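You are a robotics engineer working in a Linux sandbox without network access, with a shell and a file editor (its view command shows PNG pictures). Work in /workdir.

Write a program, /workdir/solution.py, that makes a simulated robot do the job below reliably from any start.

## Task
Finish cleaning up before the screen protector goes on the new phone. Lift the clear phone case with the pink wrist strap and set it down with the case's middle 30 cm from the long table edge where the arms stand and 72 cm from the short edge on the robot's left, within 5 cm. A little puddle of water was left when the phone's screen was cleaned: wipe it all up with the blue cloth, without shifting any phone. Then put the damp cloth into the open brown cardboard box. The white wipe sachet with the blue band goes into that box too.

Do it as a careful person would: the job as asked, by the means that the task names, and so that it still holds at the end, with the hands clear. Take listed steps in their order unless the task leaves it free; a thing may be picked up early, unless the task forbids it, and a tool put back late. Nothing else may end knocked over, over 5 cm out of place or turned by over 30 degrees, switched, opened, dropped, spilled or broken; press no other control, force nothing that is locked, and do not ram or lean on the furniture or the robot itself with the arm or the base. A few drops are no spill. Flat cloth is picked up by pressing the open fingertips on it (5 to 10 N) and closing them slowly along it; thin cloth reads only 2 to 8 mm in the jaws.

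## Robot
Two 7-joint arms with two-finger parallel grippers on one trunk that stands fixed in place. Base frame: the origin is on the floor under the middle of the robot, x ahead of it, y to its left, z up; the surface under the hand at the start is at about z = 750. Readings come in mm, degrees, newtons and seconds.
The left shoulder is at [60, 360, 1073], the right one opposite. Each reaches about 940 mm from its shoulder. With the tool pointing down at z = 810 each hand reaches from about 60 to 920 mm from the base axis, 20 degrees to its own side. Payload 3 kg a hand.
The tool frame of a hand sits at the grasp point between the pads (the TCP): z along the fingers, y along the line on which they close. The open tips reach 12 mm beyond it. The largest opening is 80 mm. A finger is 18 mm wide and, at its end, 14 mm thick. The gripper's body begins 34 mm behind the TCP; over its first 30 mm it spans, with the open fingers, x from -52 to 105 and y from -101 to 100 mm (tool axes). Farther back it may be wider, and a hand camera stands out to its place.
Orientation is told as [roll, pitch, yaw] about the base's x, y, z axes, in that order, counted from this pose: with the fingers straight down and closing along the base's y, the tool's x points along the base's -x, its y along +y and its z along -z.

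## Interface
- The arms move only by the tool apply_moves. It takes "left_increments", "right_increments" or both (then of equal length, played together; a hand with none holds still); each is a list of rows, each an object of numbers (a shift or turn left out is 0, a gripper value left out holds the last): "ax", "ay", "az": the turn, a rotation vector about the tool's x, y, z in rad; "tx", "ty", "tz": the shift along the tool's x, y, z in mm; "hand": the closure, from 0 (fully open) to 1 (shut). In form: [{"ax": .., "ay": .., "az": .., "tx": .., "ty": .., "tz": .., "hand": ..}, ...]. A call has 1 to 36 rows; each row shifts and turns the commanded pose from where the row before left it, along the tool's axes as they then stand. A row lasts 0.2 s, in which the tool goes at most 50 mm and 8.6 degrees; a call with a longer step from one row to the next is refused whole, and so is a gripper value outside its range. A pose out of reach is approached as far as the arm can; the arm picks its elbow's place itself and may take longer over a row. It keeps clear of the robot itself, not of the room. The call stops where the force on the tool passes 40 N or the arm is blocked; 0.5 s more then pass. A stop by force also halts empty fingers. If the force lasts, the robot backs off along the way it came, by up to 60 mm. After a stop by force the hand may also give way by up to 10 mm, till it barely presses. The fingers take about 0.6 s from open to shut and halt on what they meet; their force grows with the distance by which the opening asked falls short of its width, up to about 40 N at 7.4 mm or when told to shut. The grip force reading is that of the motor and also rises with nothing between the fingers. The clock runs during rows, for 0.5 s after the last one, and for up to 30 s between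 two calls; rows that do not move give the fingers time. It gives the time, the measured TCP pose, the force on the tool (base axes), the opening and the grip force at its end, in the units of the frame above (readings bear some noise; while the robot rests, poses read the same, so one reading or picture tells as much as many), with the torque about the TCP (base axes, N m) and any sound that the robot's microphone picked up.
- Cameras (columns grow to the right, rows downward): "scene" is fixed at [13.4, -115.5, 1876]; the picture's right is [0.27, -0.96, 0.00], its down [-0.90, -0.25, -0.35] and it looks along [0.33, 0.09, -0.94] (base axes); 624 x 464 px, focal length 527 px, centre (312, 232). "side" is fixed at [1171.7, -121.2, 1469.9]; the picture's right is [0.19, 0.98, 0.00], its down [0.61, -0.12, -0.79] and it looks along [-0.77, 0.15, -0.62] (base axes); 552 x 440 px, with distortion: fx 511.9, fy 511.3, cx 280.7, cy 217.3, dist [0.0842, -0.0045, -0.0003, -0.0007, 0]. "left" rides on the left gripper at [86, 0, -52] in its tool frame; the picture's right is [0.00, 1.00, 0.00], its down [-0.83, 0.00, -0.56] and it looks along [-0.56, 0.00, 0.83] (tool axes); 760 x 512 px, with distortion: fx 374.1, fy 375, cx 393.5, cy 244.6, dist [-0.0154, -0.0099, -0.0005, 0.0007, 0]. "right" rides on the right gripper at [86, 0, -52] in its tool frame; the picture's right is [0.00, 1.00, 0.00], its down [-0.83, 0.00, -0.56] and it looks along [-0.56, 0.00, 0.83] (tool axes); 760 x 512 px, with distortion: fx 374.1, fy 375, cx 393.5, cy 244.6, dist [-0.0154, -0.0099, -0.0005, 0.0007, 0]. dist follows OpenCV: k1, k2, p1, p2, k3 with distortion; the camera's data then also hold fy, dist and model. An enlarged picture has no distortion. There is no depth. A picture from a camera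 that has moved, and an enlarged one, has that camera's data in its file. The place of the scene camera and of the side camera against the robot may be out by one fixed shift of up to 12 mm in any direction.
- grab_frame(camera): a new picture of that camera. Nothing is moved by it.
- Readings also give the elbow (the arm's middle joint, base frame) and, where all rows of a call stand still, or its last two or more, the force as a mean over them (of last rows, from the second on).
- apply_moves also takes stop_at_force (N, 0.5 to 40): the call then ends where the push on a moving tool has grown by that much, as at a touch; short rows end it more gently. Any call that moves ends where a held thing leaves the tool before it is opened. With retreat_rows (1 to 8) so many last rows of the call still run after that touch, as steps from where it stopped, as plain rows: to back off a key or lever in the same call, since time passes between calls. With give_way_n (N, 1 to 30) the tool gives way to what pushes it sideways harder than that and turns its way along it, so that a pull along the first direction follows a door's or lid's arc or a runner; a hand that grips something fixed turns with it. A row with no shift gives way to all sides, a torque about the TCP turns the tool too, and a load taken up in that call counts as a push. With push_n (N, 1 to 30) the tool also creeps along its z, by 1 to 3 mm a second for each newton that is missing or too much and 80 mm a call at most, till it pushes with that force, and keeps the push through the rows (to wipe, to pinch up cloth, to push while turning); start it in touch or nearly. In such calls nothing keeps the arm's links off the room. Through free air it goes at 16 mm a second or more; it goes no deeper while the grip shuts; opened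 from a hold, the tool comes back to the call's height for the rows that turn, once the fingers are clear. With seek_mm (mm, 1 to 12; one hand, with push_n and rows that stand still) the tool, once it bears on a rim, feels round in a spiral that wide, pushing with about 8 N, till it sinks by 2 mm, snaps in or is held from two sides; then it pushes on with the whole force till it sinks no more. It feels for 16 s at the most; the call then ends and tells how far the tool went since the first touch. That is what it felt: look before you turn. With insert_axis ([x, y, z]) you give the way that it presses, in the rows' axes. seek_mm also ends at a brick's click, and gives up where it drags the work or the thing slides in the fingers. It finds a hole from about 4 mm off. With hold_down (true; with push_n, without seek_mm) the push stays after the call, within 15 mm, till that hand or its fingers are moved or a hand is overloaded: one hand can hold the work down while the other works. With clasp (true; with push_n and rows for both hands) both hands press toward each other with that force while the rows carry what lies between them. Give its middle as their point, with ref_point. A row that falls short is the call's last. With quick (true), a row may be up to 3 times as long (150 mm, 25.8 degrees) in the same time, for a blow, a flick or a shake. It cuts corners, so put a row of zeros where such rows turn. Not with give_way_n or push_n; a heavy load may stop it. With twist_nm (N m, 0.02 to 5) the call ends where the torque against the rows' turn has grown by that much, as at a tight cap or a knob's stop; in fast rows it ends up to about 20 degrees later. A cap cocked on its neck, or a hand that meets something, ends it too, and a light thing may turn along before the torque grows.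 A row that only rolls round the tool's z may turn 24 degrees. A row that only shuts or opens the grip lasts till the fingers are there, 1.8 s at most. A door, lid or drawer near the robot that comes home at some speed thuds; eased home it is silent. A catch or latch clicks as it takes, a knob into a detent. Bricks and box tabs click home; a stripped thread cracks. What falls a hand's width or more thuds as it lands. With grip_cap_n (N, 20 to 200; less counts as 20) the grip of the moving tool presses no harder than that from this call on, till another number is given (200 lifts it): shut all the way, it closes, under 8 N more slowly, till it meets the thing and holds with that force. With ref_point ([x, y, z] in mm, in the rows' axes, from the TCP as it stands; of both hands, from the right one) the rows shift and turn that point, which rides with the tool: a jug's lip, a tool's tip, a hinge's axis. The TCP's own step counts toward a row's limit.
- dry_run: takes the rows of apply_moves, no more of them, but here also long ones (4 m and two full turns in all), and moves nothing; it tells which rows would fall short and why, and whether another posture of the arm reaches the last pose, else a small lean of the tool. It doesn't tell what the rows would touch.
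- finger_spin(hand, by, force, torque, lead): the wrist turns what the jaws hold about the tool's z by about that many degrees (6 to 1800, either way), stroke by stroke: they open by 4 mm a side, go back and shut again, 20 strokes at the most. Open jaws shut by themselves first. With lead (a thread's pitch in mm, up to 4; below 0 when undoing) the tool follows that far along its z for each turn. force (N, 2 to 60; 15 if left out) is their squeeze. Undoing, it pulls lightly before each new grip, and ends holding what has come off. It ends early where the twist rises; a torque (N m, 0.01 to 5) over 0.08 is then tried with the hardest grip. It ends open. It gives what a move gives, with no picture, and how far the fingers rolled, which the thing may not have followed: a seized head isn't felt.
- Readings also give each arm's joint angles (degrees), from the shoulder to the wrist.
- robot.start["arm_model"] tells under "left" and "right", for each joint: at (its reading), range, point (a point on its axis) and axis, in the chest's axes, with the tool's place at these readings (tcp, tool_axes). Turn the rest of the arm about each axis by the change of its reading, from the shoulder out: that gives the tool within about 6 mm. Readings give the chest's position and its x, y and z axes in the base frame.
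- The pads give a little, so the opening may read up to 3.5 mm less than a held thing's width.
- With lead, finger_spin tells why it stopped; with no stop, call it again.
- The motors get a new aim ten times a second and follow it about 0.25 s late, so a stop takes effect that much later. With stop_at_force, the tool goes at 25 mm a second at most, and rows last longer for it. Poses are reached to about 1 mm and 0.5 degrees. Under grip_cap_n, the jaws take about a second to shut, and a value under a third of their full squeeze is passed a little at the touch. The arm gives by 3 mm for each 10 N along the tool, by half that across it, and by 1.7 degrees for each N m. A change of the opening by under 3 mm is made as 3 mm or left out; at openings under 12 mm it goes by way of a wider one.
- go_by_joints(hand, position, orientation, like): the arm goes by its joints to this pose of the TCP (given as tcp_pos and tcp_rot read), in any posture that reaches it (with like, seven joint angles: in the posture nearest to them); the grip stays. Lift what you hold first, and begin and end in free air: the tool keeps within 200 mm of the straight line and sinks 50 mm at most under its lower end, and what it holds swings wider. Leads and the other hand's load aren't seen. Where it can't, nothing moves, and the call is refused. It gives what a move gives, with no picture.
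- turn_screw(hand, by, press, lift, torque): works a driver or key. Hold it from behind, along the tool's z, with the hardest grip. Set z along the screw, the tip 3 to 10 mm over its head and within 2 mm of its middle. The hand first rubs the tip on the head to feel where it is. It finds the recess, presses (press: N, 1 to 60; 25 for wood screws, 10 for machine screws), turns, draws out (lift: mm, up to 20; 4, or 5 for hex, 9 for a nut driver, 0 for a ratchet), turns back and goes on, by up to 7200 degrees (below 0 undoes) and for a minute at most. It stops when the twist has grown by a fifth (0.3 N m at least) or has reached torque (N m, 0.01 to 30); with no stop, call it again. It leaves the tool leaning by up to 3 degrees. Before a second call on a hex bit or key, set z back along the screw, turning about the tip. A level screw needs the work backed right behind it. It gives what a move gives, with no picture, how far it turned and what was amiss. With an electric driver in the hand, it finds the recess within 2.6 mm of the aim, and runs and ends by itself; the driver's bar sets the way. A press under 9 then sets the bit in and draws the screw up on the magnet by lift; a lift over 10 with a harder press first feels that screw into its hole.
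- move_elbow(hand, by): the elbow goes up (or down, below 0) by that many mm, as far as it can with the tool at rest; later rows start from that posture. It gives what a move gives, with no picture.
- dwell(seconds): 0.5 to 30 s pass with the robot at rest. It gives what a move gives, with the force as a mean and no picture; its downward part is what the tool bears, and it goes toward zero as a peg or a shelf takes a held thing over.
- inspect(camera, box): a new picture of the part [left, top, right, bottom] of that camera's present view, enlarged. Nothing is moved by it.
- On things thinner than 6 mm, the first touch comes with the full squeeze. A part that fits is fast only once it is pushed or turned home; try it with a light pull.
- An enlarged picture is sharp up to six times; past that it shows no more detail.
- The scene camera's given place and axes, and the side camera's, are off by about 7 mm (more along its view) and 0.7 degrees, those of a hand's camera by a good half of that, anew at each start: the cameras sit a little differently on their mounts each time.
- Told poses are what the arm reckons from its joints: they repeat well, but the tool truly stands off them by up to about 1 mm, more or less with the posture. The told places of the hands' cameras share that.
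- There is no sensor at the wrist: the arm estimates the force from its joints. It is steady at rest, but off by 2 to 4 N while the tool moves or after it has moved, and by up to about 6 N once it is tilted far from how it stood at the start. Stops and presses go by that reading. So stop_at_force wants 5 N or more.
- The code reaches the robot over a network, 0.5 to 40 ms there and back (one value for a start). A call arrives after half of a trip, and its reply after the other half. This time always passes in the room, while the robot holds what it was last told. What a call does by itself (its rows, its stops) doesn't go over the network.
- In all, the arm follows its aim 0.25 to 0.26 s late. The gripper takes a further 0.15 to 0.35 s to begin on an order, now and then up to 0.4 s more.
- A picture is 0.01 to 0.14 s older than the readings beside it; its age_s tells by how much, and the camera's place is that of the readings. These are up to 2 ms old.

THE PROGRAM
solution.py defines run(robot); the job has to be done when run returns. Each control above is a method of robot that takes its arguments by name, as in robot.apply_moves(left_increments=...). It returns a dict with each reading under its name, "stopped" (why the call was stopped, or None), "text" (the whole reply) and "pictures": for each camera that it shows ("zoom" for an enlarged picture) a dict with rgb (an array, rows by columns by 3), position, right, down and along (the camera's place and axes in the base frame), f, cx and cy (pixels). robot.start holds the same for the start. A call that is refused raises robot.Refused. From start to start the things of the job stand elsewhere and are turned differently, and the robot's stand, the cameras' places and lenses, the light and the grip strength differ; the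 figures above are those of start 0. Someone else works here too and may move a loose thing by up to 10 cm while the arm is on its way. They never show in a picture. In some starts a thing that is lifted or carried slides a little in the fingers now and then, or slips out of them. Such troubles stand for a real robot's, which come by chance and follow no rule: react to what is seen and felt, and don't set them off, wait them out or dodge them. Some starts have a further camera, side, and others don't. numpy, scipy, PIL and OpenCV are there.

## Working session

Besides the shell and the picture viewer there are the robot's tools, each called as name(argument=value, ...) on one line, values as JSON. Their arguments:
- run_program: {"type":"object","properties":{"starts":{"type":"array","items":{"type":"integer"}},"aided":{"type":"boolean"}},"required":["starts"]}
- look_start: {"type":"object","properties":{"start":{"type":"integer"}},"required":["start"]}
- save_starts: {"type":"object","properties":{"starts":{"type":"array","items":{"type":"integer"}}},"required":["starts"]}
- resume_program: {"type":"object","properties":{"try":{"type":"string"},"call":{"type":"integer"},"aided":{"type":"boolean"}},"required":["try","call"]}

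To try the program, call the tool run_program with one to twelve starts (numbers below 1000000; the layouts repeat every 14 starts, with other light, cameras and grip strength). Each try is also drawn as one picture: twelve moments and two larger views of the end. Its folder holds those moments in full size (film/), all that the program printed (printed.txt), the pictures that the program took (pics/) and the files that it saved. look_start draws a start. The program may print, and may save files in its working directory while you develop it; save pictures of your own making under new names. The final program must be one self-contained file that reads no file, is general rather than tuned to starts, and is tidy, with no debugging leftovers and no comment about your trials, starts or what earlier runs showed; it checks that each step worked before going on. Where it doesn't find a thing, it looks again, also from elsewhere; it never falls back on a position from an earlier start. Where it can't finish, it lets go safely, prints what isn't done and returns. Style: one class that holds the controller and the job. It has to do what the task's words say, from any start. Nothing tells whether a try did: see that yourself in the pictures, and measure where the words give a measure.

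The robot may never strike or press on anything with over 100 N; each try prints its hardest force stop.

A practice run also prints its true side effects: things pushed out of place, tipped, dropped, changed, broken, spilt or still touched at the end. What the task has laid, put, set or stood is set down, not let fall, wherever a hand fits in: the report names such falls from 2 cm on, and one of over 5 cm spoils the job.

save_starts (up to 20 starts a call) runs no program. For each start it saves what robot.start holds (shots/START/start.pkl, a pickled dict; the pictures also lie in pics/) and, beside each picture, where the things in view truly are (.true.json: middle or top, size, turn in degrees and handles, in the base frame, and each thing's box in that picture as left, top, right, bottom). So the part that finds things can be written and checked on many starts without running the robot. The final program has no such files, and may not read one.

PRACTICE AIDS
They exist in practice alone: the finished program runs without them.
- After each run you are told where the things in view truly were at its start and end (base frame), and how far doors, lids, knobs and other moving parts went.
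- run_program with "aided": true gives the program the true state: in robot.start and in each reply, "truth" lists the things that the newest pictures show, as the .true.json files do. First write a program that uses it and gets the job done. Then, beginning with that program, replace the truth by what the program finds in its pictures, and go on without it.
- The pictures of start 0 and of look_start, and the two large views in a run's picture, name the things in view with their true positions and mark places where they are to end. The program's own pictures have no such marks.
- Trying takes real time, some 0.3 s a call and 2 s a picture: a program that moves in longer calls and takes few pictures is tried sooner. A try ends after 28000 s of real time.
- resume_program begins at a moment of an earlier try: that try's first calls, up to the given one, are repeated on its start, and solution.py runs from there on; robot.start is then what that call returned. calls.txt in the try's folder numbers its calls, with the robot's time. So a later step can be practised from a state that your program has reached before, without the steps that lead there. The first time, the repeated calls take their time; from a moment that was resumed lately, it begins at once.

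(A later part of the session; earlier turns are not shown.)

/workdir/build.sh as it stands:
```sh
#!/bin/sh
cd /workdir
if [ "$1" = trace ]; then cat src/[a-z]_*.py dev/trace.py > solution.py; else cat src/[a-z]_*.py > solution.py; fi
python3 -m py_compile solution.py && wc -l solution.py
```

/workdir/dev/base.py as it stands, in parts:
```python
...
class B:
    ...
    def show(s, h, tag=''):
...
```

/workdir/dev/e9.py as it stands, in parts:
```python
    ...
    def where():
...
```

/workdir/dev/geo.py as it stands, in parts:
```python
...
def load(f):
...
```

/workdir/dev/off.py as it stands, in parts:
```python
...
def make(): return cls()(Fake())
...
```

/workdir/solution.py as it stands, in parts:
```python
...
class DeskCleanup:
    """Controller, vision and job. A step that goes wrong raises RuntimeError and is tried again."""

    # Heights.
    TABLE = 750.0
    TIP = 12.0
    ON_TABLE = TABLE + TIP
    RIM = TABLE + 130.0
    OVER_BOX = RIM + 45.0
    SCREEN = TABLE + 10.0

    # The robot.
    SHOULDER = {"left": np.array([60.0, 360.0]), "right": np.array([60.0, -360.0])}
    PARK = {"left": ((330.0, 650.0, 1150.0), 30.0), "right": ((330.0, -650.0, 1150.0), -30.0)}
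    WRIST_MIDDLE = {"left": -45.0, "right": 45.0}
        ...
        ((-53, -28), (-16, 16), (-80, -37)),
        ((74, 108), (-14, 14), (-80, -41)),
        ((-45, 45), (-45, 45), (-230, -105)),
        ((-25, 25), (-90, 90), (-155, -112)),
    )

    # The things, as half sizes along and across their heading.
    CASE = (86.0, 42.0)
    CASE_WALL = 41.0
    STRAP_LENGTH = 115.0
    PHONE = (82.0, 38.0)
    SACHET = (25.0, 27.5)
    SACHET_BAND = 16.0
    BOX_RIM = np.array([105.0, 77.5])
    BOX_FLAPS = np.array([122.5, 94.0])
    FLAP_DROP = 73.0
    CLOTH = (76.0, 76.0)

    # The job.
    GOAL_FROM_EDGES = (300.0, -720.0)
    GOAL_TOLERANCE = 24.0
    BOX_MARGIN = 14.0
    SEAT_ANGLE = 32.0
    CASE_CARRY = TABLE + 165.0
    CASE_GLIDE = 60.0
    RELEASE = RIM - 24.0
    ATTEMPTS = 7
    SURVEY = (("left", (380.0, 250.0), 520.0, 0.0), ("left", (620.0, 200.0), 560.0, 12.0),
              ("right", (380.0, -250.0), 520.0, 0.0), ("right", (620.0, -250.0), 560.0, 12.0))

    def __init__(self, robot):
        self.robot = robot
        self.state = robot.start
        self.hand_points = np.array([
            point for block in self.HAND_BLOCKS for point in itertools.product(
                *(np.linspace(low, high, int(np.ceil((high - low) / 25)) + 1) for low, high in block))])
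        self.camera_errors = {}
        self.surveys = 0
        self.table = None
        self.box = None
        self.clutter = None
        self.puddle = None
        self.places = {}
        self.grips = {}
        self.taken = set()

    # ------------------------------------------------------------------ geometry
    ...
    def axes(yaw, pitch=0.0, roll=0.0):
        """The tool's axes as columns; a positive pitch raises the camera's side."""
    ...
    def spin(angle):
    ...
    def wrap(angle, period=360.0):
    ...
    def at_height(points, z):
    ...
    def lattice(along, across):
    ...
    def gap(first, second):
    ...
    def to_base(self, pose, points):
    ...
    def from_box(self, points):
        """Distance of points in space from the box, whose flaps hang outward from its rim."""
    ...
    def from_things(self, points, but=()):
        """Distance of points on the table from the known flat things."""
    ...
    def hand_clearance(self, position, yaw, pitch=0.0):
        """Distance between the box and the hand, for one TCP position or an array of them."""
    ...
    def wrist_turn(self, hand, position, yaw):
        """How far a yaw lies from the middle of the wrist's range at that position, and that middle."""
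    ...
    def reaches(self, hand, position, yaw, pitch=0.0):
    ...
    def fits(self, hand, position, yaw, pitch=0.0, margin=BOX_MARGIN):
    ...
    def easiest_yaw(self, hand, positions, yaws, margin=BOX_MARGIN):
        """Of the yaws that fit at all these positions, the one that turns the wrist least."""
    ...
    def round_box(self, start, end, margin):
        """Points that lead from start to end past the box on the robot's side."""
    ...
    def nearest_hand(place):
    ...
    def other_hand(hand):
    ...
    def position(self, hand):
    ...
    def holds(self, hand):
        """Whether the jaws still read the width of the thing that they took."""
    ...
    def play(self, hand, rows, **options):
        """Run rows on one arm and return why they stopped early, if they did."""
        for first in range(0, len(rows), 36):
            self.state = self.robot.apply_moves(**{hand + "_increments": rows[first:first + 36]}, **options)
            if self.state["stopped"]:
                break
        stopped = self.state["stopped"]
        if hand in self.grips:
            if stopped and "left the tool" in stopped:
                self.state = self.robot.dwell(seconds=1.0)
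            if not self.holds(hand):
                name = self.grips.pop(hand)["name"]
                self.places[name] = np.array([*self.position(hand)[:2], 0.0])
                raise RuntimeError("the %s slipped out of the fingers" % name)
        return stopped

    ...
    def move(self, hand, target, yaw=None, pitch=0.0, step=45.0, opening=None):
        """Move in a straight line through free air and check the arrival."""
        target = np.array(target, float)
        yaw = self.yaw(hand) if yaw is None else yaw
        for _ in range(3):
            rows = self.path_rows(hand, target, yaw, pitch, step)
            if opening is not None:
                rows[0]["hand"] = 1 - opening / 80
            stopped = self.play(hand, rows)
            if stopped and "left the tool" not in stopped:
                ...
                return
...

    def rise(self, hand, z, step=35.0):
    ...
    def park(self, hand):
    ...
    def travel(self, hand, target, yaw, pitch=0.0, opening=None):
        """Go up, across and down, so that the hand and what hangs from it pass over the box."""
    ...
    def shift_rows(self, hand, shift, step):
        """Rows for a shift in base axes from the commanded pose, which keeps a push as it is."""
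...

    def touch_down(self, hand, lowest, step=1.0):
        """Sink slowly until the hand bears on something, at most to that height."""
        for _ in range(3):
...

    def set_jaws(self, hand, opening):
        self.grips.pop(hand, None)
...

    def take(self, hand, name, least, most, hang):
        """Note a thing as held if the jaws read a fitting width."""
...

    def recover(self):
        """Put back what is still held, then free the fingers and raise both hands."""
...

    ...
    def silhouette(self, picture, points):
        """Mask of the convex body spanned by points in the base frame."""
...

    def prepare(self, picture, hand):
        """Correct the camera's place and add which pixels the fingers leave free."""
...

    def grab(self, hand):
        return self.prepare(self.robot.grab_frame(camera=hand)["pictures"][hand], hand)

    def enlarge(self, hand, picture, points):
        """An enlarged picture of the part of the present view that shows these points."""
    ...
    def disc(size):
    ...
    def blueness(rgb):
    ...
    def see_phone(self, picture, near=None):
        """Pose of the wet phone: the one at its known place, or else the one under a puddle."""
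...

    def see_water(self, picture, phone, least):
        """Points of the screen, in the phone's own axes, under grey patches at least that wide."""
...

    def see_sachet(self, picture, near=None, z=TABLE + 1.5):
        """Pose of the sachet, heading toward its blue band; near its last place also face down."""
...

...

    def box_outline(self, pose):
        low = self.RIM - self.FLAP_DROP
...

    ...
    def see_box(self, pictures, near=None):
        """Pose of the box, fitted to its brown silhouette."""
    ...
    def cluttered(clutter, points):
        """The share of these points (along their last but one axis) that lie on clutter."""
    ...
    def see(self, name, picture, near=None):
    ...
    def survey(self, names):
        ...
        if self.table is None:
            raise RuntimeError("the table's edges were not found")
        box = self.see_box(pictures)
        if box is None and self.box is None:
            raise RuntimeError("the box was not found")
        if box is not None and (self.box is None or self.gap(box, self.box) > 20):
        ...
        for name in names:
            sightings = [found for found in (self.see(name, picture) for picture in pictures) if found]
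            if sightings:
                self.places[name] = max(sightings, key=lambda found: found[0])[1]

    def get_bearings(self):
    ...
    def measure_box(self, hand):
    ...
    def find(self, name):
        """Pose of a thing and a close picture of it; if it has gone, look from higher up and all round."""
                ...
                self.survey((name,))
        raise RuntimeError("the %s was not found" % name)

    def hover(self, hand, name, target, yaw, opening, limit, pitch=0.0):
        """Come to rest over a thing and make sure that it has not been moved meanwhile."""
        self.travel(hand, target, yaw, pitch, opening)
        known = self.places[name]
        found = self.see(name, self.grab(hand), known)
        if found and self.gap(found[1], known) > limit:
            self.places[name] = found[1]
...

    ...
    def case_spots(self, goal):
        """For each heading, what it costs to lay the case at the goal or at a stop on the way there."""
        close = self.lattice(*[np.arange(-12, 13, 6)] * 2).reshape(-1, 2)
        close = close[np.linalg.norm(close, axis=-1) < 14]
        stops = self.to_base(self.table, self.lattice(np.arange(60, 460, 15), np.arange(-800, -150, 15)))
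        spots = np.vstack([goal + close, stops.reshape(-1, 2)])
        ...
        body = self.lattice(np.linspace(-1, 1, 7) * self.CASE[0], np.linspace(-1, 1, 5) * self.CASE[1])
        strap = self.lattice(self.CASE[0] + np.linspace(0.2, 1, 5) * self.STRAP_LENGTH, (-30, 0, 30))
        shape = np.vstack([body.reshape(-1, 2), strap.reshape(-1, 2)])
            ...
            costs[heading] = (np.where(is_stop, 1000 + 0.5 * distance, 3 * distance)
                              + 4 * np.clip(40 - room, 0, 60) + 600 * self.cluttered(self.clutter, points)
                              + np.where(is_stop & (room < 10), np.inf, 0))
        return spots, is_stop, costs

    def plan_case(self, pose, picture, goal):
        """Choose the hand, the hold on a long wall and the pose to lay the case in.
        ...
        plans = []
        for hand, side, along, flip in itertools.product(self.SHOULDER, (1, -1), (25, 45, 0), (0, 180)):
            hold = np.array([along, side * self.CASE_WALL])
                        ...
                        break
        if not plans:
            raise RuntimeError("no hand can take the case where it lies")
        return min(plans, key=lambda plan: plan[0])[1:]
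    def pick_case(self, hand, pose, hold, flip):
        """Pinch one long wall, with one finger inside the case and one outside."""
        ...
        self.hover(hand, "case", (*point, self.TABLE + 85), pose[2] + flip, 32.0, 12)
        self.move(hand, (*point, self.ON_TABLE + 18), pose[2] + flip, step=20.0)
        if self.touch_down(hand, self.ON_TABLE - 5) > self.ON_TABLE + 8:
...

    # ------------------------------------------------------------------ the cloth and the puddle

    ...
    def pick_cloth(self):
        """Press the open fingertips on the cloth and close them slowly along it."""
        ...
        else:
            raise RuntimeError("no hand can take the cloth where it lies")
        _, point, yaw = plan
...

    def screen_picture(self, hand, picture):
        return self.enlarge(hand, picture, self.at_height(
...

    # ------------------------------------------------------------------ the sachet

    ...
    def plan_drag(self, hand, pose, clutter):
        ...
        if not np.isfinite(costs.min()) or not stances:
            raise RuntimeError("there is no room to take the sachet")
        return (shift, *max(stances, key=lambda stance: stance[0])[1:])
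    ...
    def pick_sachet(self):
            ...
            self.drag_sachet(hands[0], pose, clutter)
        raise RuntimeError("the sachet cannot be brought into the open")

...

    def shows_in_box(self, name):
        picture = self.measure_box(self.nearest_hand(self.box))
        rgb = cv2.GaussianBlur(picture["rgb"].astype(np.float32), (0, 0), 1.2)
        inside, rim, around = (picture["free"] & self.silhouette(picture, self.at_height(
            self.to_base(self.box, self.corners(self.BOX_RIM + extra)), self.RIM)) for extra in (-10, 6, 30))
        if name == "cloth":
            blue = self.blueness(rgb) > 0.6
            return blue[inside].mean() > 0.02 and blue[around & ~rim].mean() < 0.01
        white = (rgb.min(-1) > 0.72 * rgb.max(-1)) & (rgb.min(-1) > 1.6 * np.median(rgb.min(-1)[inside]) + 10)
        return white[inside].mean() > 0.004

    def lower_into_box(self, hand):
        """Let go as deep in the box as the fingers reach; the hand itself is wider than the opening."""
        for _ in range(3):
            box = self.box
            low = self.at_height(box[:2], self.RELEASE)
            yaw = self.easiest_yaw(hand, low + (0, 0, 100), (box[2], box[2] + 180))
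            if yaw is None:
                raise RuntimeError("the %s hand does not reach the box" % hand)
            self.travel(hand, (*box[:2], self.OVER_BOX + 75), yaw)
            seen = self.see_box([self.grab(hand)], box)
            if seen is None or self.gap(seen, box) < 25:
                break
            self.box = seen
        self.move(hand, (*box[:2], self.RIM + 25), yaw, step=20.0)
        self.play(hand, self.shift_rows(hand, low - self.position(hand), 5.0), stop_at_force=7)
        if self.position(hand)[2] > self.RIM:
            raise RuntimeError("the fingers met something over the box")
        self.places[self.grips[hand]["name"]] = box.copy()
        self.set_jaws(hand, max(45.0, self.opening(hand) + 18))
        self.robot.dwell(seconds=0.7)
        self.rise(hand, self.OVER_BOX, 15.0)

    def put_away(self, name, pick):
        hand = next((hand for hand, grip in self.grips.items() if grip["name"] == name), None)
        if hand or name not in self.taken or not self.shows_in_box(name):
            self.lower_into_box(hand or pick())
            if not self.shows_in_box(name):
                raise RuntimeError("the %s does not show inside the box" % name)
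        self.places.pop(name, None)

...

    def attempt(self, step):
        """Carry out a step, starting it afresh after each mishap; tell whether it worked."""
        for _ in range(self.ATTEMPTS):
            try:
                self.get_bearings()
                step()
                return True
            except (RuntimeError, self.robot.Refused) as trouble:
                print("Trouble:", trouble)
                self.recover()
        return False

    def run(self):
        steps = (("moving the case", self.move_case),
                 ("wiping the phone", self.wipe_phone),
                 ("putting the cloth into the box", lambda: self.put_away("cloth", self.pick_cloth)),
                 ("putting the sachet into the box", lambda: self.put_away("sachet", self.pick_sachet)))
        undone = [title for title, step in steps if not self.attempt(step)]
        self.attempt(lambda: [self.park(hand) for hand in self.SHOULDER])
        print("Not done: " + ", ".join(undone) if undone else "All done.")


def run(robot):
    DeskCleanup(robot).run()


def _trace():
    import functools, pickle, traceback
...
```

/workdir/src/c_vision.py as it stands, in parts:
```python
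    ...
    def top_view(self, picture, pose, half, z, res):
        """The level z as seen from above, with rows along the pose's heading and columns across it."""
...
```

```bash
cd /workdir && cat runs/005_start0/printed.txt | cut -c1-200 | tail -30; python3 dev/mont.py view/m1.png 3 0.55 runs/005_start0/phone_zoom.png runs/004_start0/w{1,3,5,6}.png runs/005_start0/s0.png
```

```text
go [ 282. -119.  850.] -> 94.7 [281.9, -119.5, 850.2] [-0.3, -0.1, -26.1] F [-1.2, -0.3, 0.7] open 75.0 0.1 
go [ 282. -119.  768.] -> 96.3 [282.1, -117.9, 768.1] [0.4, 0.1, -25.7] F [-0.6, 0.0, 0.5] open 75.0 0.1 
go [ 282.1 -117.9  756.1] -> 98.2 [282.6, -117.8, 764.2] [0.7, 0.2, -25.6] F [-0.2, 0.8, 1.0] open 75.0 0.8 stopped in row 7 (right hand): the force on the tool changed by as much as was asked; the co
grip 0 -> 101.8 [282.0, -118.1, 764.2] [0.3, -0.2, -25.6] F [-0.3, 0.6, 0.5] open 0.0 23.6 
 -> 103.3 [282.0, -118.1, 764.2] [0.3, -0.2, -25.6] F [-0.3, 0.6, 0.5] open 0.0 23.0 
   truth wet wipe sachet {'centre': [332.0, -62.0, 751.0], 'yaw': -107.0, 'tilt': 0, 'foot_top_z': [750.0, 753.0]}
go [ 282.  -118.1  804.2] -> 104.6 [282.8, -117.8, 803.4] [0.3, -0.1, -25.7] F [-0.5, -0.2, -0.1] open 0.0 22.7 
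   truth wet wipe sachet {'centre': [332.0, -62.0, 751.0], 'yaw': -107.0, 'tilt': 0, 'foot_top_z': [750.0, 753.0]}
go [ 282.8 -117.8  963.4] -> 106.3 [282.9, -117.7, 963.3] [0.5, -0.1, -25.6] F [0.4, 0.6, -0.3] open 0.0 23.1 
   truth wet wipe sachet {'centre': [332.0, -62.0, 751.0], 'yaw': -107.0, 'tilt': 0, 'foot_top_z': [750.0, 753.0]}
go [573  -9 960] -> 108.4 [573.7, -11.4, 958.8] [-0.1, 0.4, -0.2] F [-0.5, 0.1, -0.6] open 0.0 22.8 
go [573  -9 860] -> 110.3 [573.3, -8.5, 860.0] [0.1, 0.0, -0.3] F [-0.2, 0.0, 0.0] open 0.0 22.2 
   truth wet wipe sachet {'centre': [332.0, -62.0, 751.0], 'yaw': -107.0, 'tilt': 0, 'foot_top_z': [750.0, 753.0]}
grip 75 -> 111.6 [573.2, -8.5, 860.9] [0.1, -0.1, 0.0] F [-0.2, -0.3, -0.5] open 75.0 0.1 
go [ 573   -9 1050] -> 114.3 [572.7, -8.6, 1049.1] [0.1, -0.1, 0.0] F [-0.6, 0.3, -0.1] open 75.0 0.0 
   truth wet wipe sachet {'centre': [332.0, -62.0, 751.0], 'yaw': -107.0, 'tilt': 0, 'foot_top_z': [750.0, 753.0]}
go [ 750 -150 1100] -> 116.0 [750.1, -149.3, 1101.0] [-0.2, 0.0, 0.2] F [-1.4, 0.9, 1.5] open 75.0 0.0 
go [ 750 -150 1100] -> 116.8 [749.6, -150.9, 1100.0] [0.0, 0.0, -0.2] F [-0.7, 0.4, 0.9] open 75.0 0.0 
Traceback (most recent call last):
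  File "solution.py", line 95, in run
    b.go(Rr, [750, -150, 1100], ori(-y)); b.zoom('side', [750, -150, 1170], 130, 'h%d' % i)
                                          ~~~~~~^^^^^^^^^^^^^^^^^^^^^^^^^^^^^^^^^^^^^^^^^^^
  File "solution.py", line 69, in zoom
    c = s.r.start['pictures'][cam]
        ~~~~~~~~~~~~~~~~~~~~~^^^^^
KeyError: 'side'
```

View /workdir/view/m1.png

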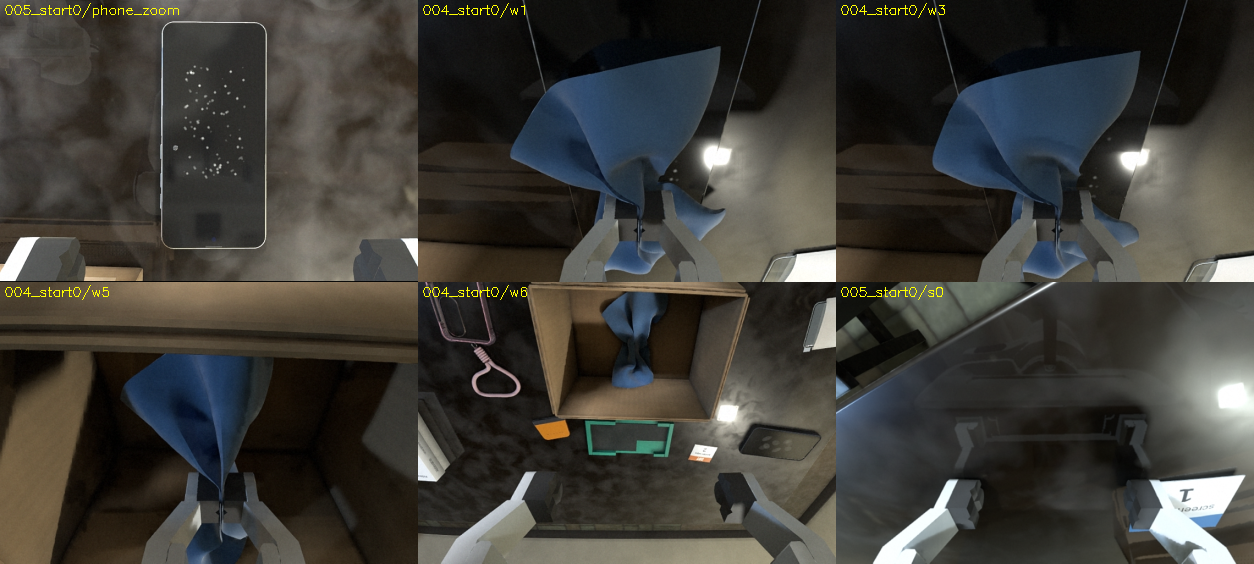

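```bash
cd /workdir && cat > dev/t8.py <<'EOF'
from off import *
c=make(); ims=[]
for f in sys.argv[1:]:
    p,box,table=pickle.load(open(f,'rb')); c.box=box
    v=c.top_view(p,box,c.BOX_RIM+25,c.RIM,0.9); im=np.clip(v['rgb'],0,255).astype(np.uint8)[...,::-1].copy()
    cv2.putText(im,f[9:-4],(3,12),0,.4,(0,255,255)); ims.append(im)
while len(ims)%6: ims.append(ims[0]*0)
cv2.imwrite('view/m1.png',np.vstack([np.hstack(ims[i:i+6]) for i in range(0,len(ims),6)]))
EOF
python3 dev/t8.py runs/019_start3/box{1,5,6}.pkl runs/019_start0/box{1,8,14}.pkl runs/019_start1/box{1,11,18}.pkl runs/019_start9/box{1,11,18}.pkl
```

```text
(no output)
```

View /workdir/view/m1.png

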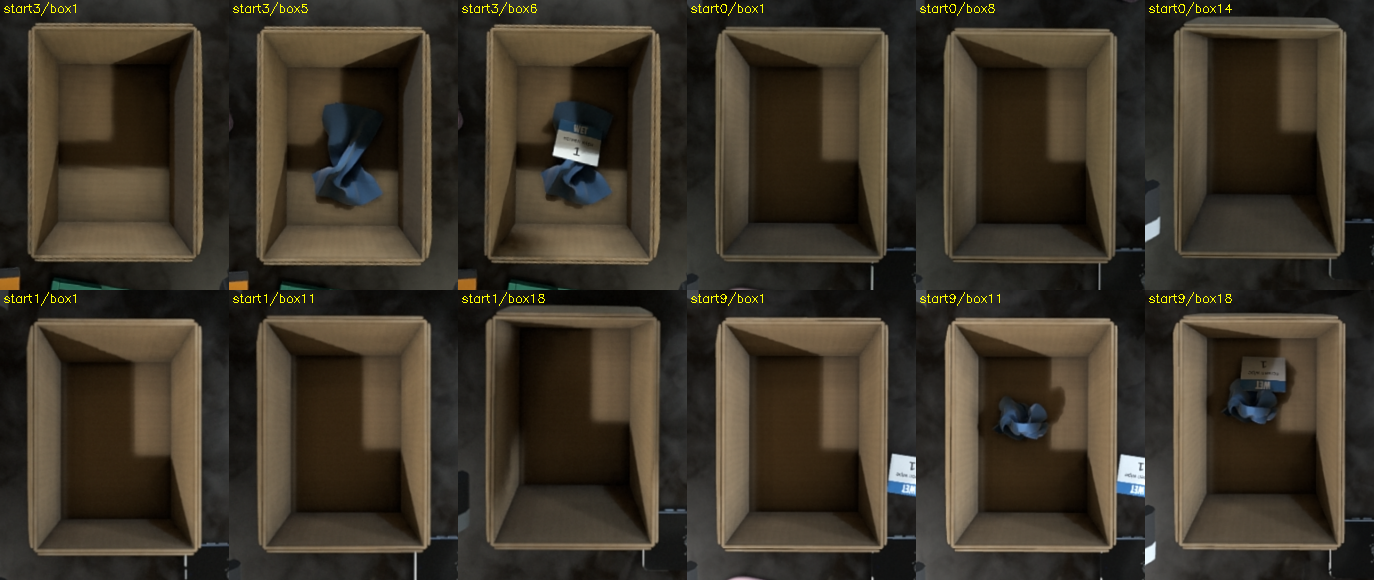

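```bash
cd /workdir && python3 - <<'EOF'
import pickle,glob,numpy as np,re
for s in (0,1,9):
    for f in sorted(glob.glob(f'runs/019_start{s}/box*.pkl'),key=lambda f:int(re.findall(r'box(\d+)',f)[0])):
        p,b,t=pickle.load(open(f,'rb')); print(f[9:],np.round(b),np.round(p['position']))
EOF
tail -22 runs/019_start0/printed.txt; tail -12 runs/019_start9/printed.txt
```

```text
start0/box1.pkl [571. -20.  90.] [ 566.  -18. 1180.]
start0/box7.pkl [572. -19.  90.] [ 569.  -19. 1181.]
start0/box8.pkl [572. -20.  90.] [ 572.  -18. 1181.]
start0/box9.pkl [572. -20.  90.] [ 571.  -20. 1181.]
start0/box10.pkl [573. -19.  90.] [ 572.  -18. 1180.]
start0/box11.pkl [572. -19.  90.] [ 573.  -18. 1180.]
start0/box12.pkl [572. -19.  90.] [ 571.  -18. 1181.]
start0/box13.pkl [573. -19.  90.] [ 572.  -17. 1181.]
start0/box14.pkl [572. -18.  90.] [ 568.  -98. 1180.]
start1/box1.pkl [ 574. -122.   90.] [ 571. -109. 1180.]
start1/box10.pkl [ 570. -121.   90.] [ 568. -120. 1180.]
start1/box11.pkl [ 570. -119.   90.] [ 564. -120. 1179.]
start1/box12.pkl [ 569. -119.   90.] [ 565. -118. 1180.]
start1/box13.pkl [ 569. -119.   90.] [ 565. -118. 1179.]
start1/box14.pkl [ 570. -119.   90.] [ 563. -117. 1180.]
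start1/box15.pkl [ 569. -121.   90.] [ 565. -117. 1180.]
start1/box16.pkl [ 569. -121.   90.] [ 562. -120. 1180.]
start1/box17.pkl [ 569. -119.   90.] [ 564. -119. 1180.]
start1/box18.pkl [ 570. -117.   90.] [ 564. -197. 1181.]
start9/box1.pkl [ 573. -119.   90.] [ 569. -120. 1180.]
start9/box10.pkl [ 571. -120.   90.] [ 570. -117. 1180.]
start9/box11.pkl [ 571. -120.   90.] [ 569. -119. 1179.]
start9/box12.pkl [ 570. -119.   90.] [ 569. -120. 1180.]
start9/box13.pkl [ 571. -119.   90.] [ 567. -118. 1180.]
start9/box14.pkl [ 571. -120.   90.] [ 568. -118. 1180.]
start9/box15.pkl [ 571. -121.   90.] [ 568. -119. 1179.]
start9/box16.pkl [ 571. -121.   90.] [ 568. -120. 1181.]
start9/box17.pkl [ 571. -119.   90.] [ 568. -120. 1179.]
start9/box18.pkl [ 570. -120.   90.] [ 567. -173. 1181.]
552 survey((cloth)) -> None
Trouble: the cloth was not found
555 shows_in_box(cloth) -> False
572 survey((cloth)) -> None
589 survey((cloth)) -> None
Trouble: the cloth was not found
592 shows_in_box(cloth) -> False
610 survey((cloth)) -> None
627 survey((cloth)) -> None
Trouble: the cloth was not found
631 shows_in_box(cloth) -> False
648 survey((cloth)) -> None
666 survey((cloth)) -> None
Trouble: the cloth was not found
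670 find(sachet) -> ([284.1, -118.8, 334.5],pic)
681 touch_down -> 762.5
683 take(right,sachet) -> None open 49.1
Trouble: the fingers met something over the box
710 touch_down -> 770.0
718 shows_in_box(sachet) -> True
Not done: wiping the phone, putting the cloth into the box
table [205.8, 450.8, -0.8] clock 730.4
867 survey((cloth)) -> None
886 survey((cloth)) -> None
Trouble: the cloth was not found
890 find(sachet) -> ([430.2, -65.3, 81.5],pic)
890 plan_drag -> ([-90.0, 0.0, 0.0],[434.0, -65.3, 767.5],0,-22)
903 touch_down -> 767.6
913 find(sachet) -> ([339.2, -65.3, 81.5],pic)
925 touch_down -> 762.3
927 take(right,sachet) -> None open 54.1
950 shows_in_box(sachet) -> True
Not done: moving the case, wiping the phone, putting the cloth into the box
table [205.4, 348.2, -0.5] clock 963.6
```

```bash
cd /workdir && for s in 0 1 9; do ls runs/019_start$s/pics | grep png | tail -8 | tr '\n' ' '; echo; done; tail -32 runs/019_start0/calls.txt | grep -n grab
```

```text
406_right.png 410_right.png 419_right.png 421_right.png 423_right.png 434_right.png 437_left.png 438_zoom.png 
416_right.png 419_right.png 429_right.png 431_right.png 433_right.png 443_right.png 446_left.png 447_zoom.png 
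491_right.png 494_right.png 503_right.png 505_right.png 507_right.png 514_right.png 518_left.png 519_zoom.png 
3:365 675.4 s grab_frame
12:374 692.4 s grab_frame
14:376 693.6 s grab_frame
16:378 694.9 s grab_frame
26:388 717.6 s grab_frame
29:391 725.5 s grab_frame
```

```bash
cd /workdir && python3 dev/mont.py view/m1.png 3 0.55 runs/019_start0/pics/{419,421,423}_right.png runs/019_start9/pics/{503,505,507}_right.png; for i in 419 421 423; do python3 -c "
import json;d=json.load(open('runs/019_start0/pics/${i}_right.json'));print(d['position'],d['along'])"; done
```

```text
[571.4, -104.1, 1050.8] [-0.0003, 0.5607, -0.828]
[566.8, -144.9, 1051.3] [-0.0003, 0.5614, -0.8276]
[569.0, -186.5, 1051.1] [-0.0079, 0.5628, -0.8265]
```

View /workdir/view/m1.png

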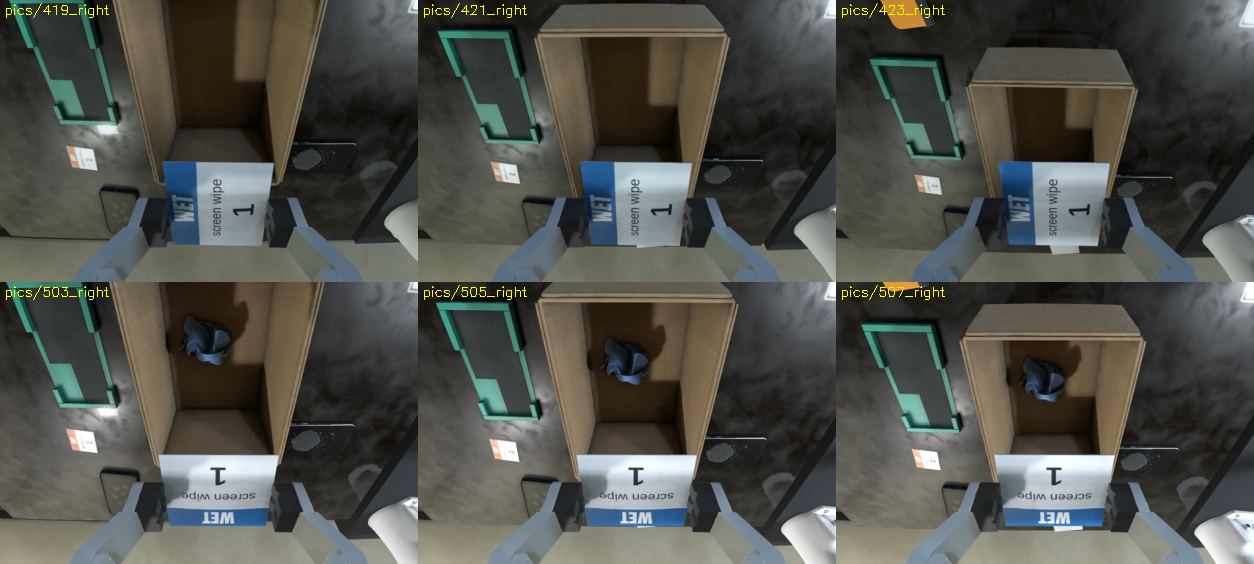

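```bash
cd /workdir && cp -r src src_019 && python3 - <<'EOF'
import re
def sub(path, old, new):
    s=open(path).read(); assert s.count(old)==1, (path, old[:60], s.count(old)); open(path,'w').write(s.replace(old,new))
def between(path, a, b, new):
    s=open(path).read(); i=s.index(a); j=s.index(b,i) if b else len(s); open(path,'w').write(s[:i]+new+s[j:])
A,B,C,D=('src/%s.py'%n for n in ('a_head','b_motion','c_vision','d_job'))

sub(A,'''    """Controller, vision and job. A step that goes wrong raises RuntimeError and is tried again."""
''','''    """Controller, vision and job.

    A mishap raises RuntimeError, and the step is begun afresh. Where a thing, or a way to handle it,
    is not found, LookupError is raised, and the step is given up sooner.
    """
''')
sub(A,'''    STRAP_LENGTH = 115.0
''','''    CASE_HOLDS = ((25.0, 41.0), (45.0, 41.0), (0.0, 41.0), (45.0, -41.0))
    STRAP_LENGTH = 130.0
''')
sub(A,'''    CASE_WALL = 41.0
''','')
sub(A,'GOAL_TOLERANCE = 24.0','GOAL_TOLERANCE = 32.0')
sub(A,'''    CASE_GLIDE = 60.0
''','''    CASE_GLIDE = ((120.0, CASE_CARRY), (60.0, ON_TABLE + 45.0), (0.0, ON_TABLE + 11.0))
''')
sub(A,'''    ATTEMPTS = 7
''','''    PATIENCE = 8
    SURE = {"case": 0.5, "phone": 1.4, "sachet": 0.85, "cloth": 4000}
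''')
sub(A,'''        self.puddle = None
        self.places = {}
        self.grips = {}
        self.taken = set()
''','''        self.water = None
        self.places = {}
        self.grips = {}
        self.approach = 80.0
        self.taken = set()
        self.case_laid = False
        self.mishaps = 0
''')

sub(B,'''            if opening is not None:
                rows''','''            if opening is not None and hand not in self.grips:
                rows''')
between(B,'    def touch_down','    def set_jaws','''    def sink(self, hand, lowest, step, force):
        """Go down slowly, at most to that height; tell whether the hand came to bear on something."""
        for _ in range(3):
            depth = self.position(hand)[2] - lowest
            stopped = self.play(hand, self.shift_rows(hand, (0, 0, -depth), step), stop_at_force=force)
            if not stopped or "as much as was asked" in stopped:
                return bool(stopped)
        raise RuntimeError("the %s hand could not go down gently" % hand)

    def touch_down(self, hand, lowest, step=1.0, force=5):
        """The height at which the hand bears on something."""
        if not self.sink(hand, lowest, step, force):
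            raise RuntimeError("the %s hand met nothing on its way down" % hand)
        return self.position(hand)[2]

''')
between(B,'    def recover',None,'''    def let_go(self, hand, opening):
        """Open the jaws and rise; where the cloth clings to the fingers, go back and shake it off."""
        is_cloth = hand in self.grips and self.grips[hand]["name"] == "cloth"
        low = self.position(hand)
        for _ in range(3):
            self.set_jaws(hand, opening)
            self.state = self.robot.dwell(seconds=0.7)
            self.rise(hand, low[2] + 30, 10.0)
            self.rise(hand, self.OVER_BOX, 25.0)
            if not (is_cloth and self.cloth_clings(hand)):
                return
            opening = 80.0
            self.move(hand, low + (0, 0, 20), step=15.0, opening=opening)
            self.play(hand, [{"tz": -70.0}, {}, {"tz": 70.0}, {}] * 3, quick=True)

    def recover(self):
        """Put back what is still held, then free the fingers and raise both hands."""
        for hand in self.SHOULDER:
            try:
                if self.holds(hand):
                    grip = self.grips[hand]
                    if self.gap(self.position(hand), grip["from"]) > 30:
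                        self.rise(hand, self.RIM + 160)
                        self.move(hand, (*grip["from"][:2], self.RIM + 160), grip["yaw"])
                    self.move(hand, grip["from"] + (0, 0, 25), grip["yaw"], step=20.0)
                    self.sink(hand, grip["from"][2], 1.0, 7)
                    self.places[grip["name"]] = np.array([*grip["from"][:2], 0.0])
            except (RuntimeError, self.robot.Refused) as trouble:
                print("While putting back:", trouble)
            try:
                if self.position(hand)[2] < self.OVER_BOX - 3 or hand in self.grips:
                    self.let_go(hand, self.approach)
            except (RuntimeError, self.robot.Refused) as trouble:
                print("While backing off:", trouble)

''')

between(C,'    def prepare','    def grab','''    def tool_silhouette(self, picture, hand, points):
        frame = self.axes(*self.state[hand + "_tcp_rot"][::-1])
        return self.silhouette(picture, self.position(hand) + np.array(list(points)) @ frame.T)

    def prepare(self, picture, hand):
        """Correct the camera's place and add which pixels the fingers and their load leave free."""
        picture = dict(picture)
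        error = self.camera_errors.get(hand, (0.0, 0.0))
        picture["position"] = picture["position"] - error[0] * picture["right"] - error[1] * picture["down"]
        half = self.opening(hand) / 2
        bodies = [[(x, side * (half + y), z) for x in (-13, 14) for y, z in ((-5, 16), (19, 16), (-5, -34), (32, -34))]
                  for side in (-1, 1)]
        if hand in self.grips:
            bodies.append(itertools.product((-30, 30), (-half - 3, half + 3), (-15, 25)))
        picture["free"] = ~np.any([self.tool_silhouette(picture, hand, body) for body in bodies], axis=0)
        return picture

''')
between(C,'    def see_water','    def see_sachet','''    def see_water(self, picture, phone):
        """The screen as a top view with a mask of what is lighter than the glass, reflections included."""
        view = self.top_view(picture, phone, np.subtract(self.PHONE, (9, 4)), self.SCREEN, 0.5)
        level = np.log(cv2.GaussianBlur(view["rgb"].mean(-1), (0, 0), 1.5) + 15)
        patches = cv2.morphologyEx(level, cv2.MORPH_OPEN, self.disc(3))
        glass = ndimage.grey_opening(patches, size=(151, 1))
        hidden = ~view["free"] | (self.blueness(view["rgb"]) > 0.9)
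        return dict(view, mask=(patches - glass > 0.25) | hidden, hidden=hidden)

''')
sub(C,'''    def box_outline(self, pose):''','''    def cloth_clings(self, hand):
        picture = self.grab(hand)
        half = self.opening(hand) / 2 + 25
        jaws = self.tool_silhouette(picture, hand, itertools.product((-15, 15), (-half, half), (-25, 14)))
        return (self.blueness(picture["rgb"].astype(np.float32))[jaws & picture["free"]] > 0.6).mean() > 0.1

    def box_outline(self, pose):''')

sub(D,'raise RuntimeError("the table\'s edges','raise LookupError("the table\'s edges')
for t in ('the box was not found','the %s was not found','no hand can take the case','no hand can take the cloth','there is no room to take','the %s hand does not reach the box','the sachet cannot be'):
    sub(D,'raise RuntimeError("'+t,'raise LookupError("'+t)
sub(D,'''            sightings = [found for found in (self.see(name, picture) for picture in pictures) if found]
            if sightings:
                self.places[name] = max(sightings, key=lambda found: found[0])[1]
''','''            best = 0.0
            for picture in pictures:
                found = self.see(name, picture) if best < self.SURE[name] else None
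                if found and found[0] > best:
                    best, self.places[name] = found
''')
sub(D,'''        self.travel(hand, target, yaw, pitch, opening)
        known = self.places[name]
        found = self.see(name, self.grab(hand), known)
        if found and self.gap(found[1], known) > limit:''','''        self.approach = opening
        self.travel(hand, target, yaw, pitch, opening)
        known = self.places[name]
        found = self.see(name, self.grab(hand), known)
        if found and self.gap(found[1], known) > limit + 3 * self.mishaps:''')
sub(D,'''        close = self.lattice(*[np.arange(-12, 13, 6)] * 2).reshape(-1, 2)
        close = close[np.linalg.norm(close, axis=-1) < 14]
''','''        close = self.lattice(*[np.arange(-21, 22, 7)] * 2).reshape(-1, 2)
        close = close[np.linalg.norm(close, axis=-1) < 23]
''')
sub(D,'(-30, 0, 30))','(-40, 0, 40))')
sub(D,'''                              + 4 * np.clip(40 - room, 0, 60) + 600 * self.cluttered(self.clutter, points)
                              + np.where(is_stop & (room < 10), np.inf, 0))''','''                              + 4 * np.maximum(40 - room, 0) + 60 * np.maximum(8 - room, 0)
                              + 600 * self.cluttered(self.clutter, points))''')
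between(D,'        for hand, side, along, flip in','        if not plans:','''        for hand, hold, flip in itertools.product(self.SHOULDER, np.array(self.CASE_HOLDS), (0, 180)):
            start = self.at_height(self.to_base(pose, hold), self.ON_TABLE)
            if not self.fits(hand, start, pose[2] + flip):
                continue
            stroke = self.lattice((-9, 0, 9), np.sign(hold[1]) * np.arange(15, 31, 3)).reshape(-1, 2)
            finger = self.to_base(pose, hold + stroke)
            effort = (2000 * self.cluttered(clutter, finger) + 2000 * (self.from_things(finger, ("case",)).min() < 3)
                      + abs(hold[0] - 25))
            for heading, cost in costs.items():
                yaw = heading + flip
                glide = np.array([(*self.spin(heading) @ (hold + (back, 0)), z) for back, z in self.CASE_GLIDE])
                ways = self.at_height(spots, 0)[:, None] + glide
                ends = ways[:, -1]
                relayed = (self.reaches(self.other_hand(hand), ends, yaw)
                           | self.reaches(self.other_hand(hand), ends, yaw + 180))
                usable = self.reaches(hand, ways, yaw).all(-1) & (relayed | ~is_stop)
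                turn = sum(self.wrist_turn(hand, ends, yaw)) - sum(self.wrist_turn(hand, start, pose[2] + flip))
                total = np.where(usable, cost + effort + 0.3 * np.abs(turn), np.inf)
                for index in np.argsort(total)[:8]:
                    if np.isfinite(total[index]) and self.hand_clearance(ways[index], yaw).min() > self.BOX_MARGIN:
                        plans.append((total[index], hand, hold, flip, np.array([*spots[index], heading])))
                        break
''')
between(D,'        self.move(hand, (*point, self.ON_TABLE + 18)','    # ------------------------------------------------------------------ the cloth and','''        self.case_laid = False
        self.move(hand, (*point, self.ON_TABLE + 28), pose[2] + flip, step=20.0)
        if self.touch_down(hand, self.ON_TABLE - 5) > self.ON_TABLE + 8 + 5 * self.mishaps:
            raise RuntimeError("a finger came down on the case's wall")
        self.play(hand, self.shift_rows(hand, (0, 0, 2), 2))
        self.play(hand, [{"hand": closure} for closure in (0.7, 0.8, 0.9, 1.0)] + [{}], grip_cap_n=200)
        self.take(hand, "case", 0.15, 4.0, 130.0)
        self.rise(hand, self.position(hand)[2] + 30, 10.0)
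        self.rise(hand, self.CASE_CARRY, 25.0)

    def carry_case(self, hand, pose, hold, flip, target):
        """Carry the case so that the strap hanging from its end passes round the box."""
        ring = np.array([self.CASE[0], 0.0])
        above = np.array([*self.to_base(target, (self.CASE_GLIDE[0][0], 0)), target[2]])
        first = sum(self.wrist_turn(hand, self.position(hand), pose[2] + flip))
        last = sum(self.wrist_turn(hand, self.to_base(above, hold), target[2] + flip))
        end = self.to_base(above, ring)
        way = self.round_box(self.to_base(pose, ring), end, 75.0) + [end]
        for point, yaw in zip(way, np.linspace(first, last, len(way) + 1)[1:]):
            self.move(hand, (*self.to_base((*point, yaw - flip), hold - ring), self.CASE_CARRY), yaw, step=25.0)

    def lay_case(self, hand, hold, flip, target):
        """Glide the case down backward, so that the strap trails out flat and does not prop it up."""
        glide = [(*self.to_base(target, hold + (back, 0)), z) for back, z in self.CASE_GLIDE]
        for tries_left in (2, 1, 0):
            for point in glide[1:]:
                self.move(hand, point, target[2] + flip, step=10.0)
            if self.touch_down(hand, self.ON_TABLE - 6, force=8) < self.ON_TABLE + 8 or not tries_left:
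                break
            self.rise(hand, self.CASE_CARRY - 50, 15.0)
            self.move(hand, glide[0], step=15.0)
        self.places["case"] = target
        self.case_laid = True
        self.let_go(hand, 28.0)

    def move_case(self, tolerance=GOAL_TOLERANCE):
        goal = self.to_base(self.table, self.GOAL_FROM_EDGES)
        for _ in range(4):
            pose, picture = self.find("case")
            if self.case_laid and self.gap(pose, goal) < tolerance:
                return
            hand, hold, flip, target = self.plan_case(pose, picture, goal)
            self.pick_case(hand, pose, hold, flip)
            self.carry_case(hand, pose, hold, flip, target)
            self.lay_case(hand, hold, flip, target)
        raise LookupError("the case cannot be brought to its place")

''')
between(D,'    def screen_picture','    # ------------------------------------------------------------------ the sachet','''    def screen_view(self, hand, picture):
        phone = self.places["phone"]
        corners = self.at_height(self.to_base(phone, self.corners(np.add(self.PHONE, 8))), self.SCREEN)
        return self.see_water(self.enlarge(hand, picture, corners), phone)

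    def check_screen(self, hand, wet, views):
        """Look at the phone past the held cloth, note its pose and tell which of the wet cells still show.

        Water keeps its place on the screen from view to view, while reflections do not.
        """
        outward = np.sign(self.SHOULDER[hand][1])
        seen = 0
        for ahead, aside, z in ((-20, 150, 190), (-70, -110, 260), (-90, 190, 280), (-20, 100, 400)):
            phone = self.places["phone"]
            self.travel(hand, (phone[0] + ahead, phone[1] + outward * aside, self.TABLE + z), 0.0)
            picture = self.grab(hand)
            found = self.see_phone(picture, phone)
            if found:
                self.places["phone"] = found[1]
                view = self.screen_view(hand, picture)
                seen += view["hidden"][wet].mean() < 0.1
                wet = self.widen(wet, 3) & view["mask"] & self.widen(self.water["mask"], 3)
            if seen >= views or not wet.any():
                break
        if not seen and wet.any():
            raise RuntimeError("the phone's screen does not show")
        return wet

    def widen(self, mask, by):
        return cv2.dilate(mask.astype(np.uint8), self.disc(4 * by)) > 0

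    def plan_sweep(self, hand, water, spacing):
        """The yaw and the way of a wipe in lanes along the screen, from a dry place on.

        The lanes cover the water as far as the box leaves room for the hand.
        """
        phone = self.places["phone"]
        limit = np.subtract(self.PHONE, (18, 9))
        low, high = (np.clip(end, -limit, limit) for end in (water.min(0) - (14, 2), water.max(0) + (14, 2)))
        raster = self.lattice(np.linspace(low[0], high[0], 21),
                              np.linspace(low[1], high[1], int((high[1] - low[1]) / spacing) + 2))
        raster = self.at_height(self.to_base(phone, raster), self.SCREEN + self.TIP)
        for axis in (0, 1):
            if self.from_box(raster.take(0, axis)).mean() < self.from_box(raster.take(-1, axis)).mean():
                raster = np.flip(raster, axis)
        rooms = {yaw: self.fits(hand, raster, yaw, margin=8.0) for yaw in phone[2] + np.arange(0, 360, 15)}
        yaw = max(rooms, key=lambda yaw: 100 * rooms[yaw].mean() - 0.15 * abs(self.wrap(yaw - phone[2], 180))
                  - 0.01 * abs(self.wrist_turn(hand, phone, yaw)[0]))
        lanes = [lane[room][[0, -1]] for lane, room in zip(raster.swapaxes(0, 1), rooms[yaw].T) if room.any()]
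        if not lanes:
            raise LookupError("the box leaves no room to wipe")
        return yaw, np.vstack([lanes[len(lanes) // 2][0]] + [lane[::(-1) ** count] for count, lane in enumerate(lanes)])

    def sweep(self, hand, wet, spacing):
        """Wipe to and fro, so lightly that the phone stays where it is."""
        yaw, way = self.plan_sweep(hand, self.water["grid"][wet], spacing)
        self.travel(hand, way[0] + (0, 0, 70), yaw)
        self.move(hand, way[0] + (0, 0, 20), yaw, step=12.0)
        self.touch_down(hand, way[0][2] - 4)
        rows = self.shift_rows(hand, (0, 0, 0.5), 1)
        for leg in np.diff(way, axis=0):
            rows += self.shift_rows(hand, leg, 7.0)
        if self.play(hand, rows):
            raise RuntimeError("the wiping was stopped")
        self.rise(hand, self.TABLE + 110, 15.0)

    def wipe_phone(self):
        if self.water is None:
            phone, picture = self.find("phone")
            self.water = self.screen_view(self.nearest_hand(phone), picture)
        hand = self.pick_cloth()
        wet = self.check_screen(hand, self.water["mask"], 1)
        if wet.any():
            self.sweep(hand, wet, 12.0)
        for spacing in (9.0, 7.0, None):
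            wet = self.check_screen(hand, self.widen(wet, 5), 3) if wet.any() else wet
            if not wet.any():
                return
            if spacing:
                self.sweep(hand, wet, spacing)
        if cv2.erode(wet.astype(np.uint8), self.disc(11)).any():
            raise LookupError("water is left on the phone")

''')
between(D,'    def shows_in_box','    def put_away','''    def shows_in_box(self, name):
        """Whether the cloth's blue, or the sachet's white, shows against the brown inside the box."""
        picture = self.measure_box(self.nearest_hand(self.box))
        if name == "cloth":
            view = self.top_view(picture, self.box, self.BOX_RIM + 25, self.RIM, 1.0)
            red, _, blue = cv2.split(cv2.GaussianBlur(view["rgb"], (0, 0), 1.0))
            labels, count = ndimage.label((blue - red > 0.15 * (blue + red + 20)) & view["free"])
            inside = (np.abs(view["grid"]) < self.BOX_RIM - 3).all(-1)
            patches = [labels == label for label in np.unique(labels[inside]) if label]
            cloth = max(patches, key=np.count_nonzero, default=labels < 0)
            return cloth.sum() > 500 and inside[cloth].mean() > 0.97
        view = self.top_view(picture, self.box, self.BOX_RIM - 2, self.TABLE + 8, 1.0)
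        rgb = cv2.GaussianBlur(view["rgb"], (0, 0), 1.0)
        pale = (rgb.min(-1) > 0.68 * rgb.max(-1)) & (rgb.min(-1) > 30) & (self.blueness(rgb) < 0.3)
        return cv2.morphologyEx((pale & view["free"]).astype(np.uint8), cv2.MORPH_OPEN, self.disc(13)).sum() > 300

    def hover_over_box(self, hand):
        """Bring the load over the box; if the box seems to have been moved, find it from higher up."""
        for _ in range(3):
            box = self.box
            yaw = self.easiest_yaw(hand, self.at_height(box[:2], self.OVER_BOX + 30), (box[2], box[2] + 180))
            if yaw is None:
                raise LookupError("the %s hand does not reach the box" % hand)
            self.travel(hand, (*box[:2], self.OVER_BOX + 75), yaw)
            seen = self.see_box([self.grab(hand)], box)
            if seen is not None and self.gap(seen, box) < 20:
                break
            self.travel(hand, (*self.to_base((*box[:2], yaw), (-50, 0)), self.RIM + 300), yaw)
            seen = self.see_box([self.grab(hand)], box)
            if seen is None or self.gap(seen, box) < 20:
                break
            self.box = seen
        self.travel(hand, (*self.box[:2], self.RIM + 25), yaw)

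    def lower_into_box(self, hand):
        """Let go as deep in the box as the fingers reach; the hand itself is wider than the opening."""
        self.hover_over_box(hand)
        self.sink(hand, self.RELEASE, 5.0, 10)
        if self.position(hand)[2] > self.RIM:
            raise RuntimeError("the fingers met something over the box")
        self.places[self.grips[hand]["name"]] = self.box.copy()
        self.let_go(hand, 70.0)

''')
between(D,'    def attempt','def run(robot)','''    def attempt(self, step):
        """Carry out a step, starting it afresh after each mishap; tell whether it worked."""
        self.mishaps = 0
        while self.mishaps < self.PATIENCE:
            try:
                self.get_bearings()
                step()
                return True
            except (RuntimeError, LookupError, self.robot.Refused) as trouble:
                print("Trouble:", trouble)
                self.mishaps += self.PATIENCE // 2 if isinstance(trouble, LookupError) else 1
                self.recover()
        return False

    def run(self):
        steps = (("moving the case", self.move_case),
                 ("wiping the phone", self.wipe_phone),
                 ("putting the cloth into the box", lambda: self.put_away("cloth", self.pick_cloth)),
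                 ("putting the sachet into the box", lambda: self.put_away("sachet", self.pick_sachet)),
                 ("moving the case", lambda: self.move_case(self.GOAL_TOLERANCE + 7)))
        done = {title: self.attempt(step) for title, step in steps}
        self.attempt(lambda: [self.park(hand) for hand in self.SHOULDER])
        undone = [title for title in done if not done[title]]
        print("Not done: " + ", ".join(undone) if undone else "All done.")


''')
EOF
./build.sh; awk 'length>120' solution.py | head
```

```text
1250 solution.py
```

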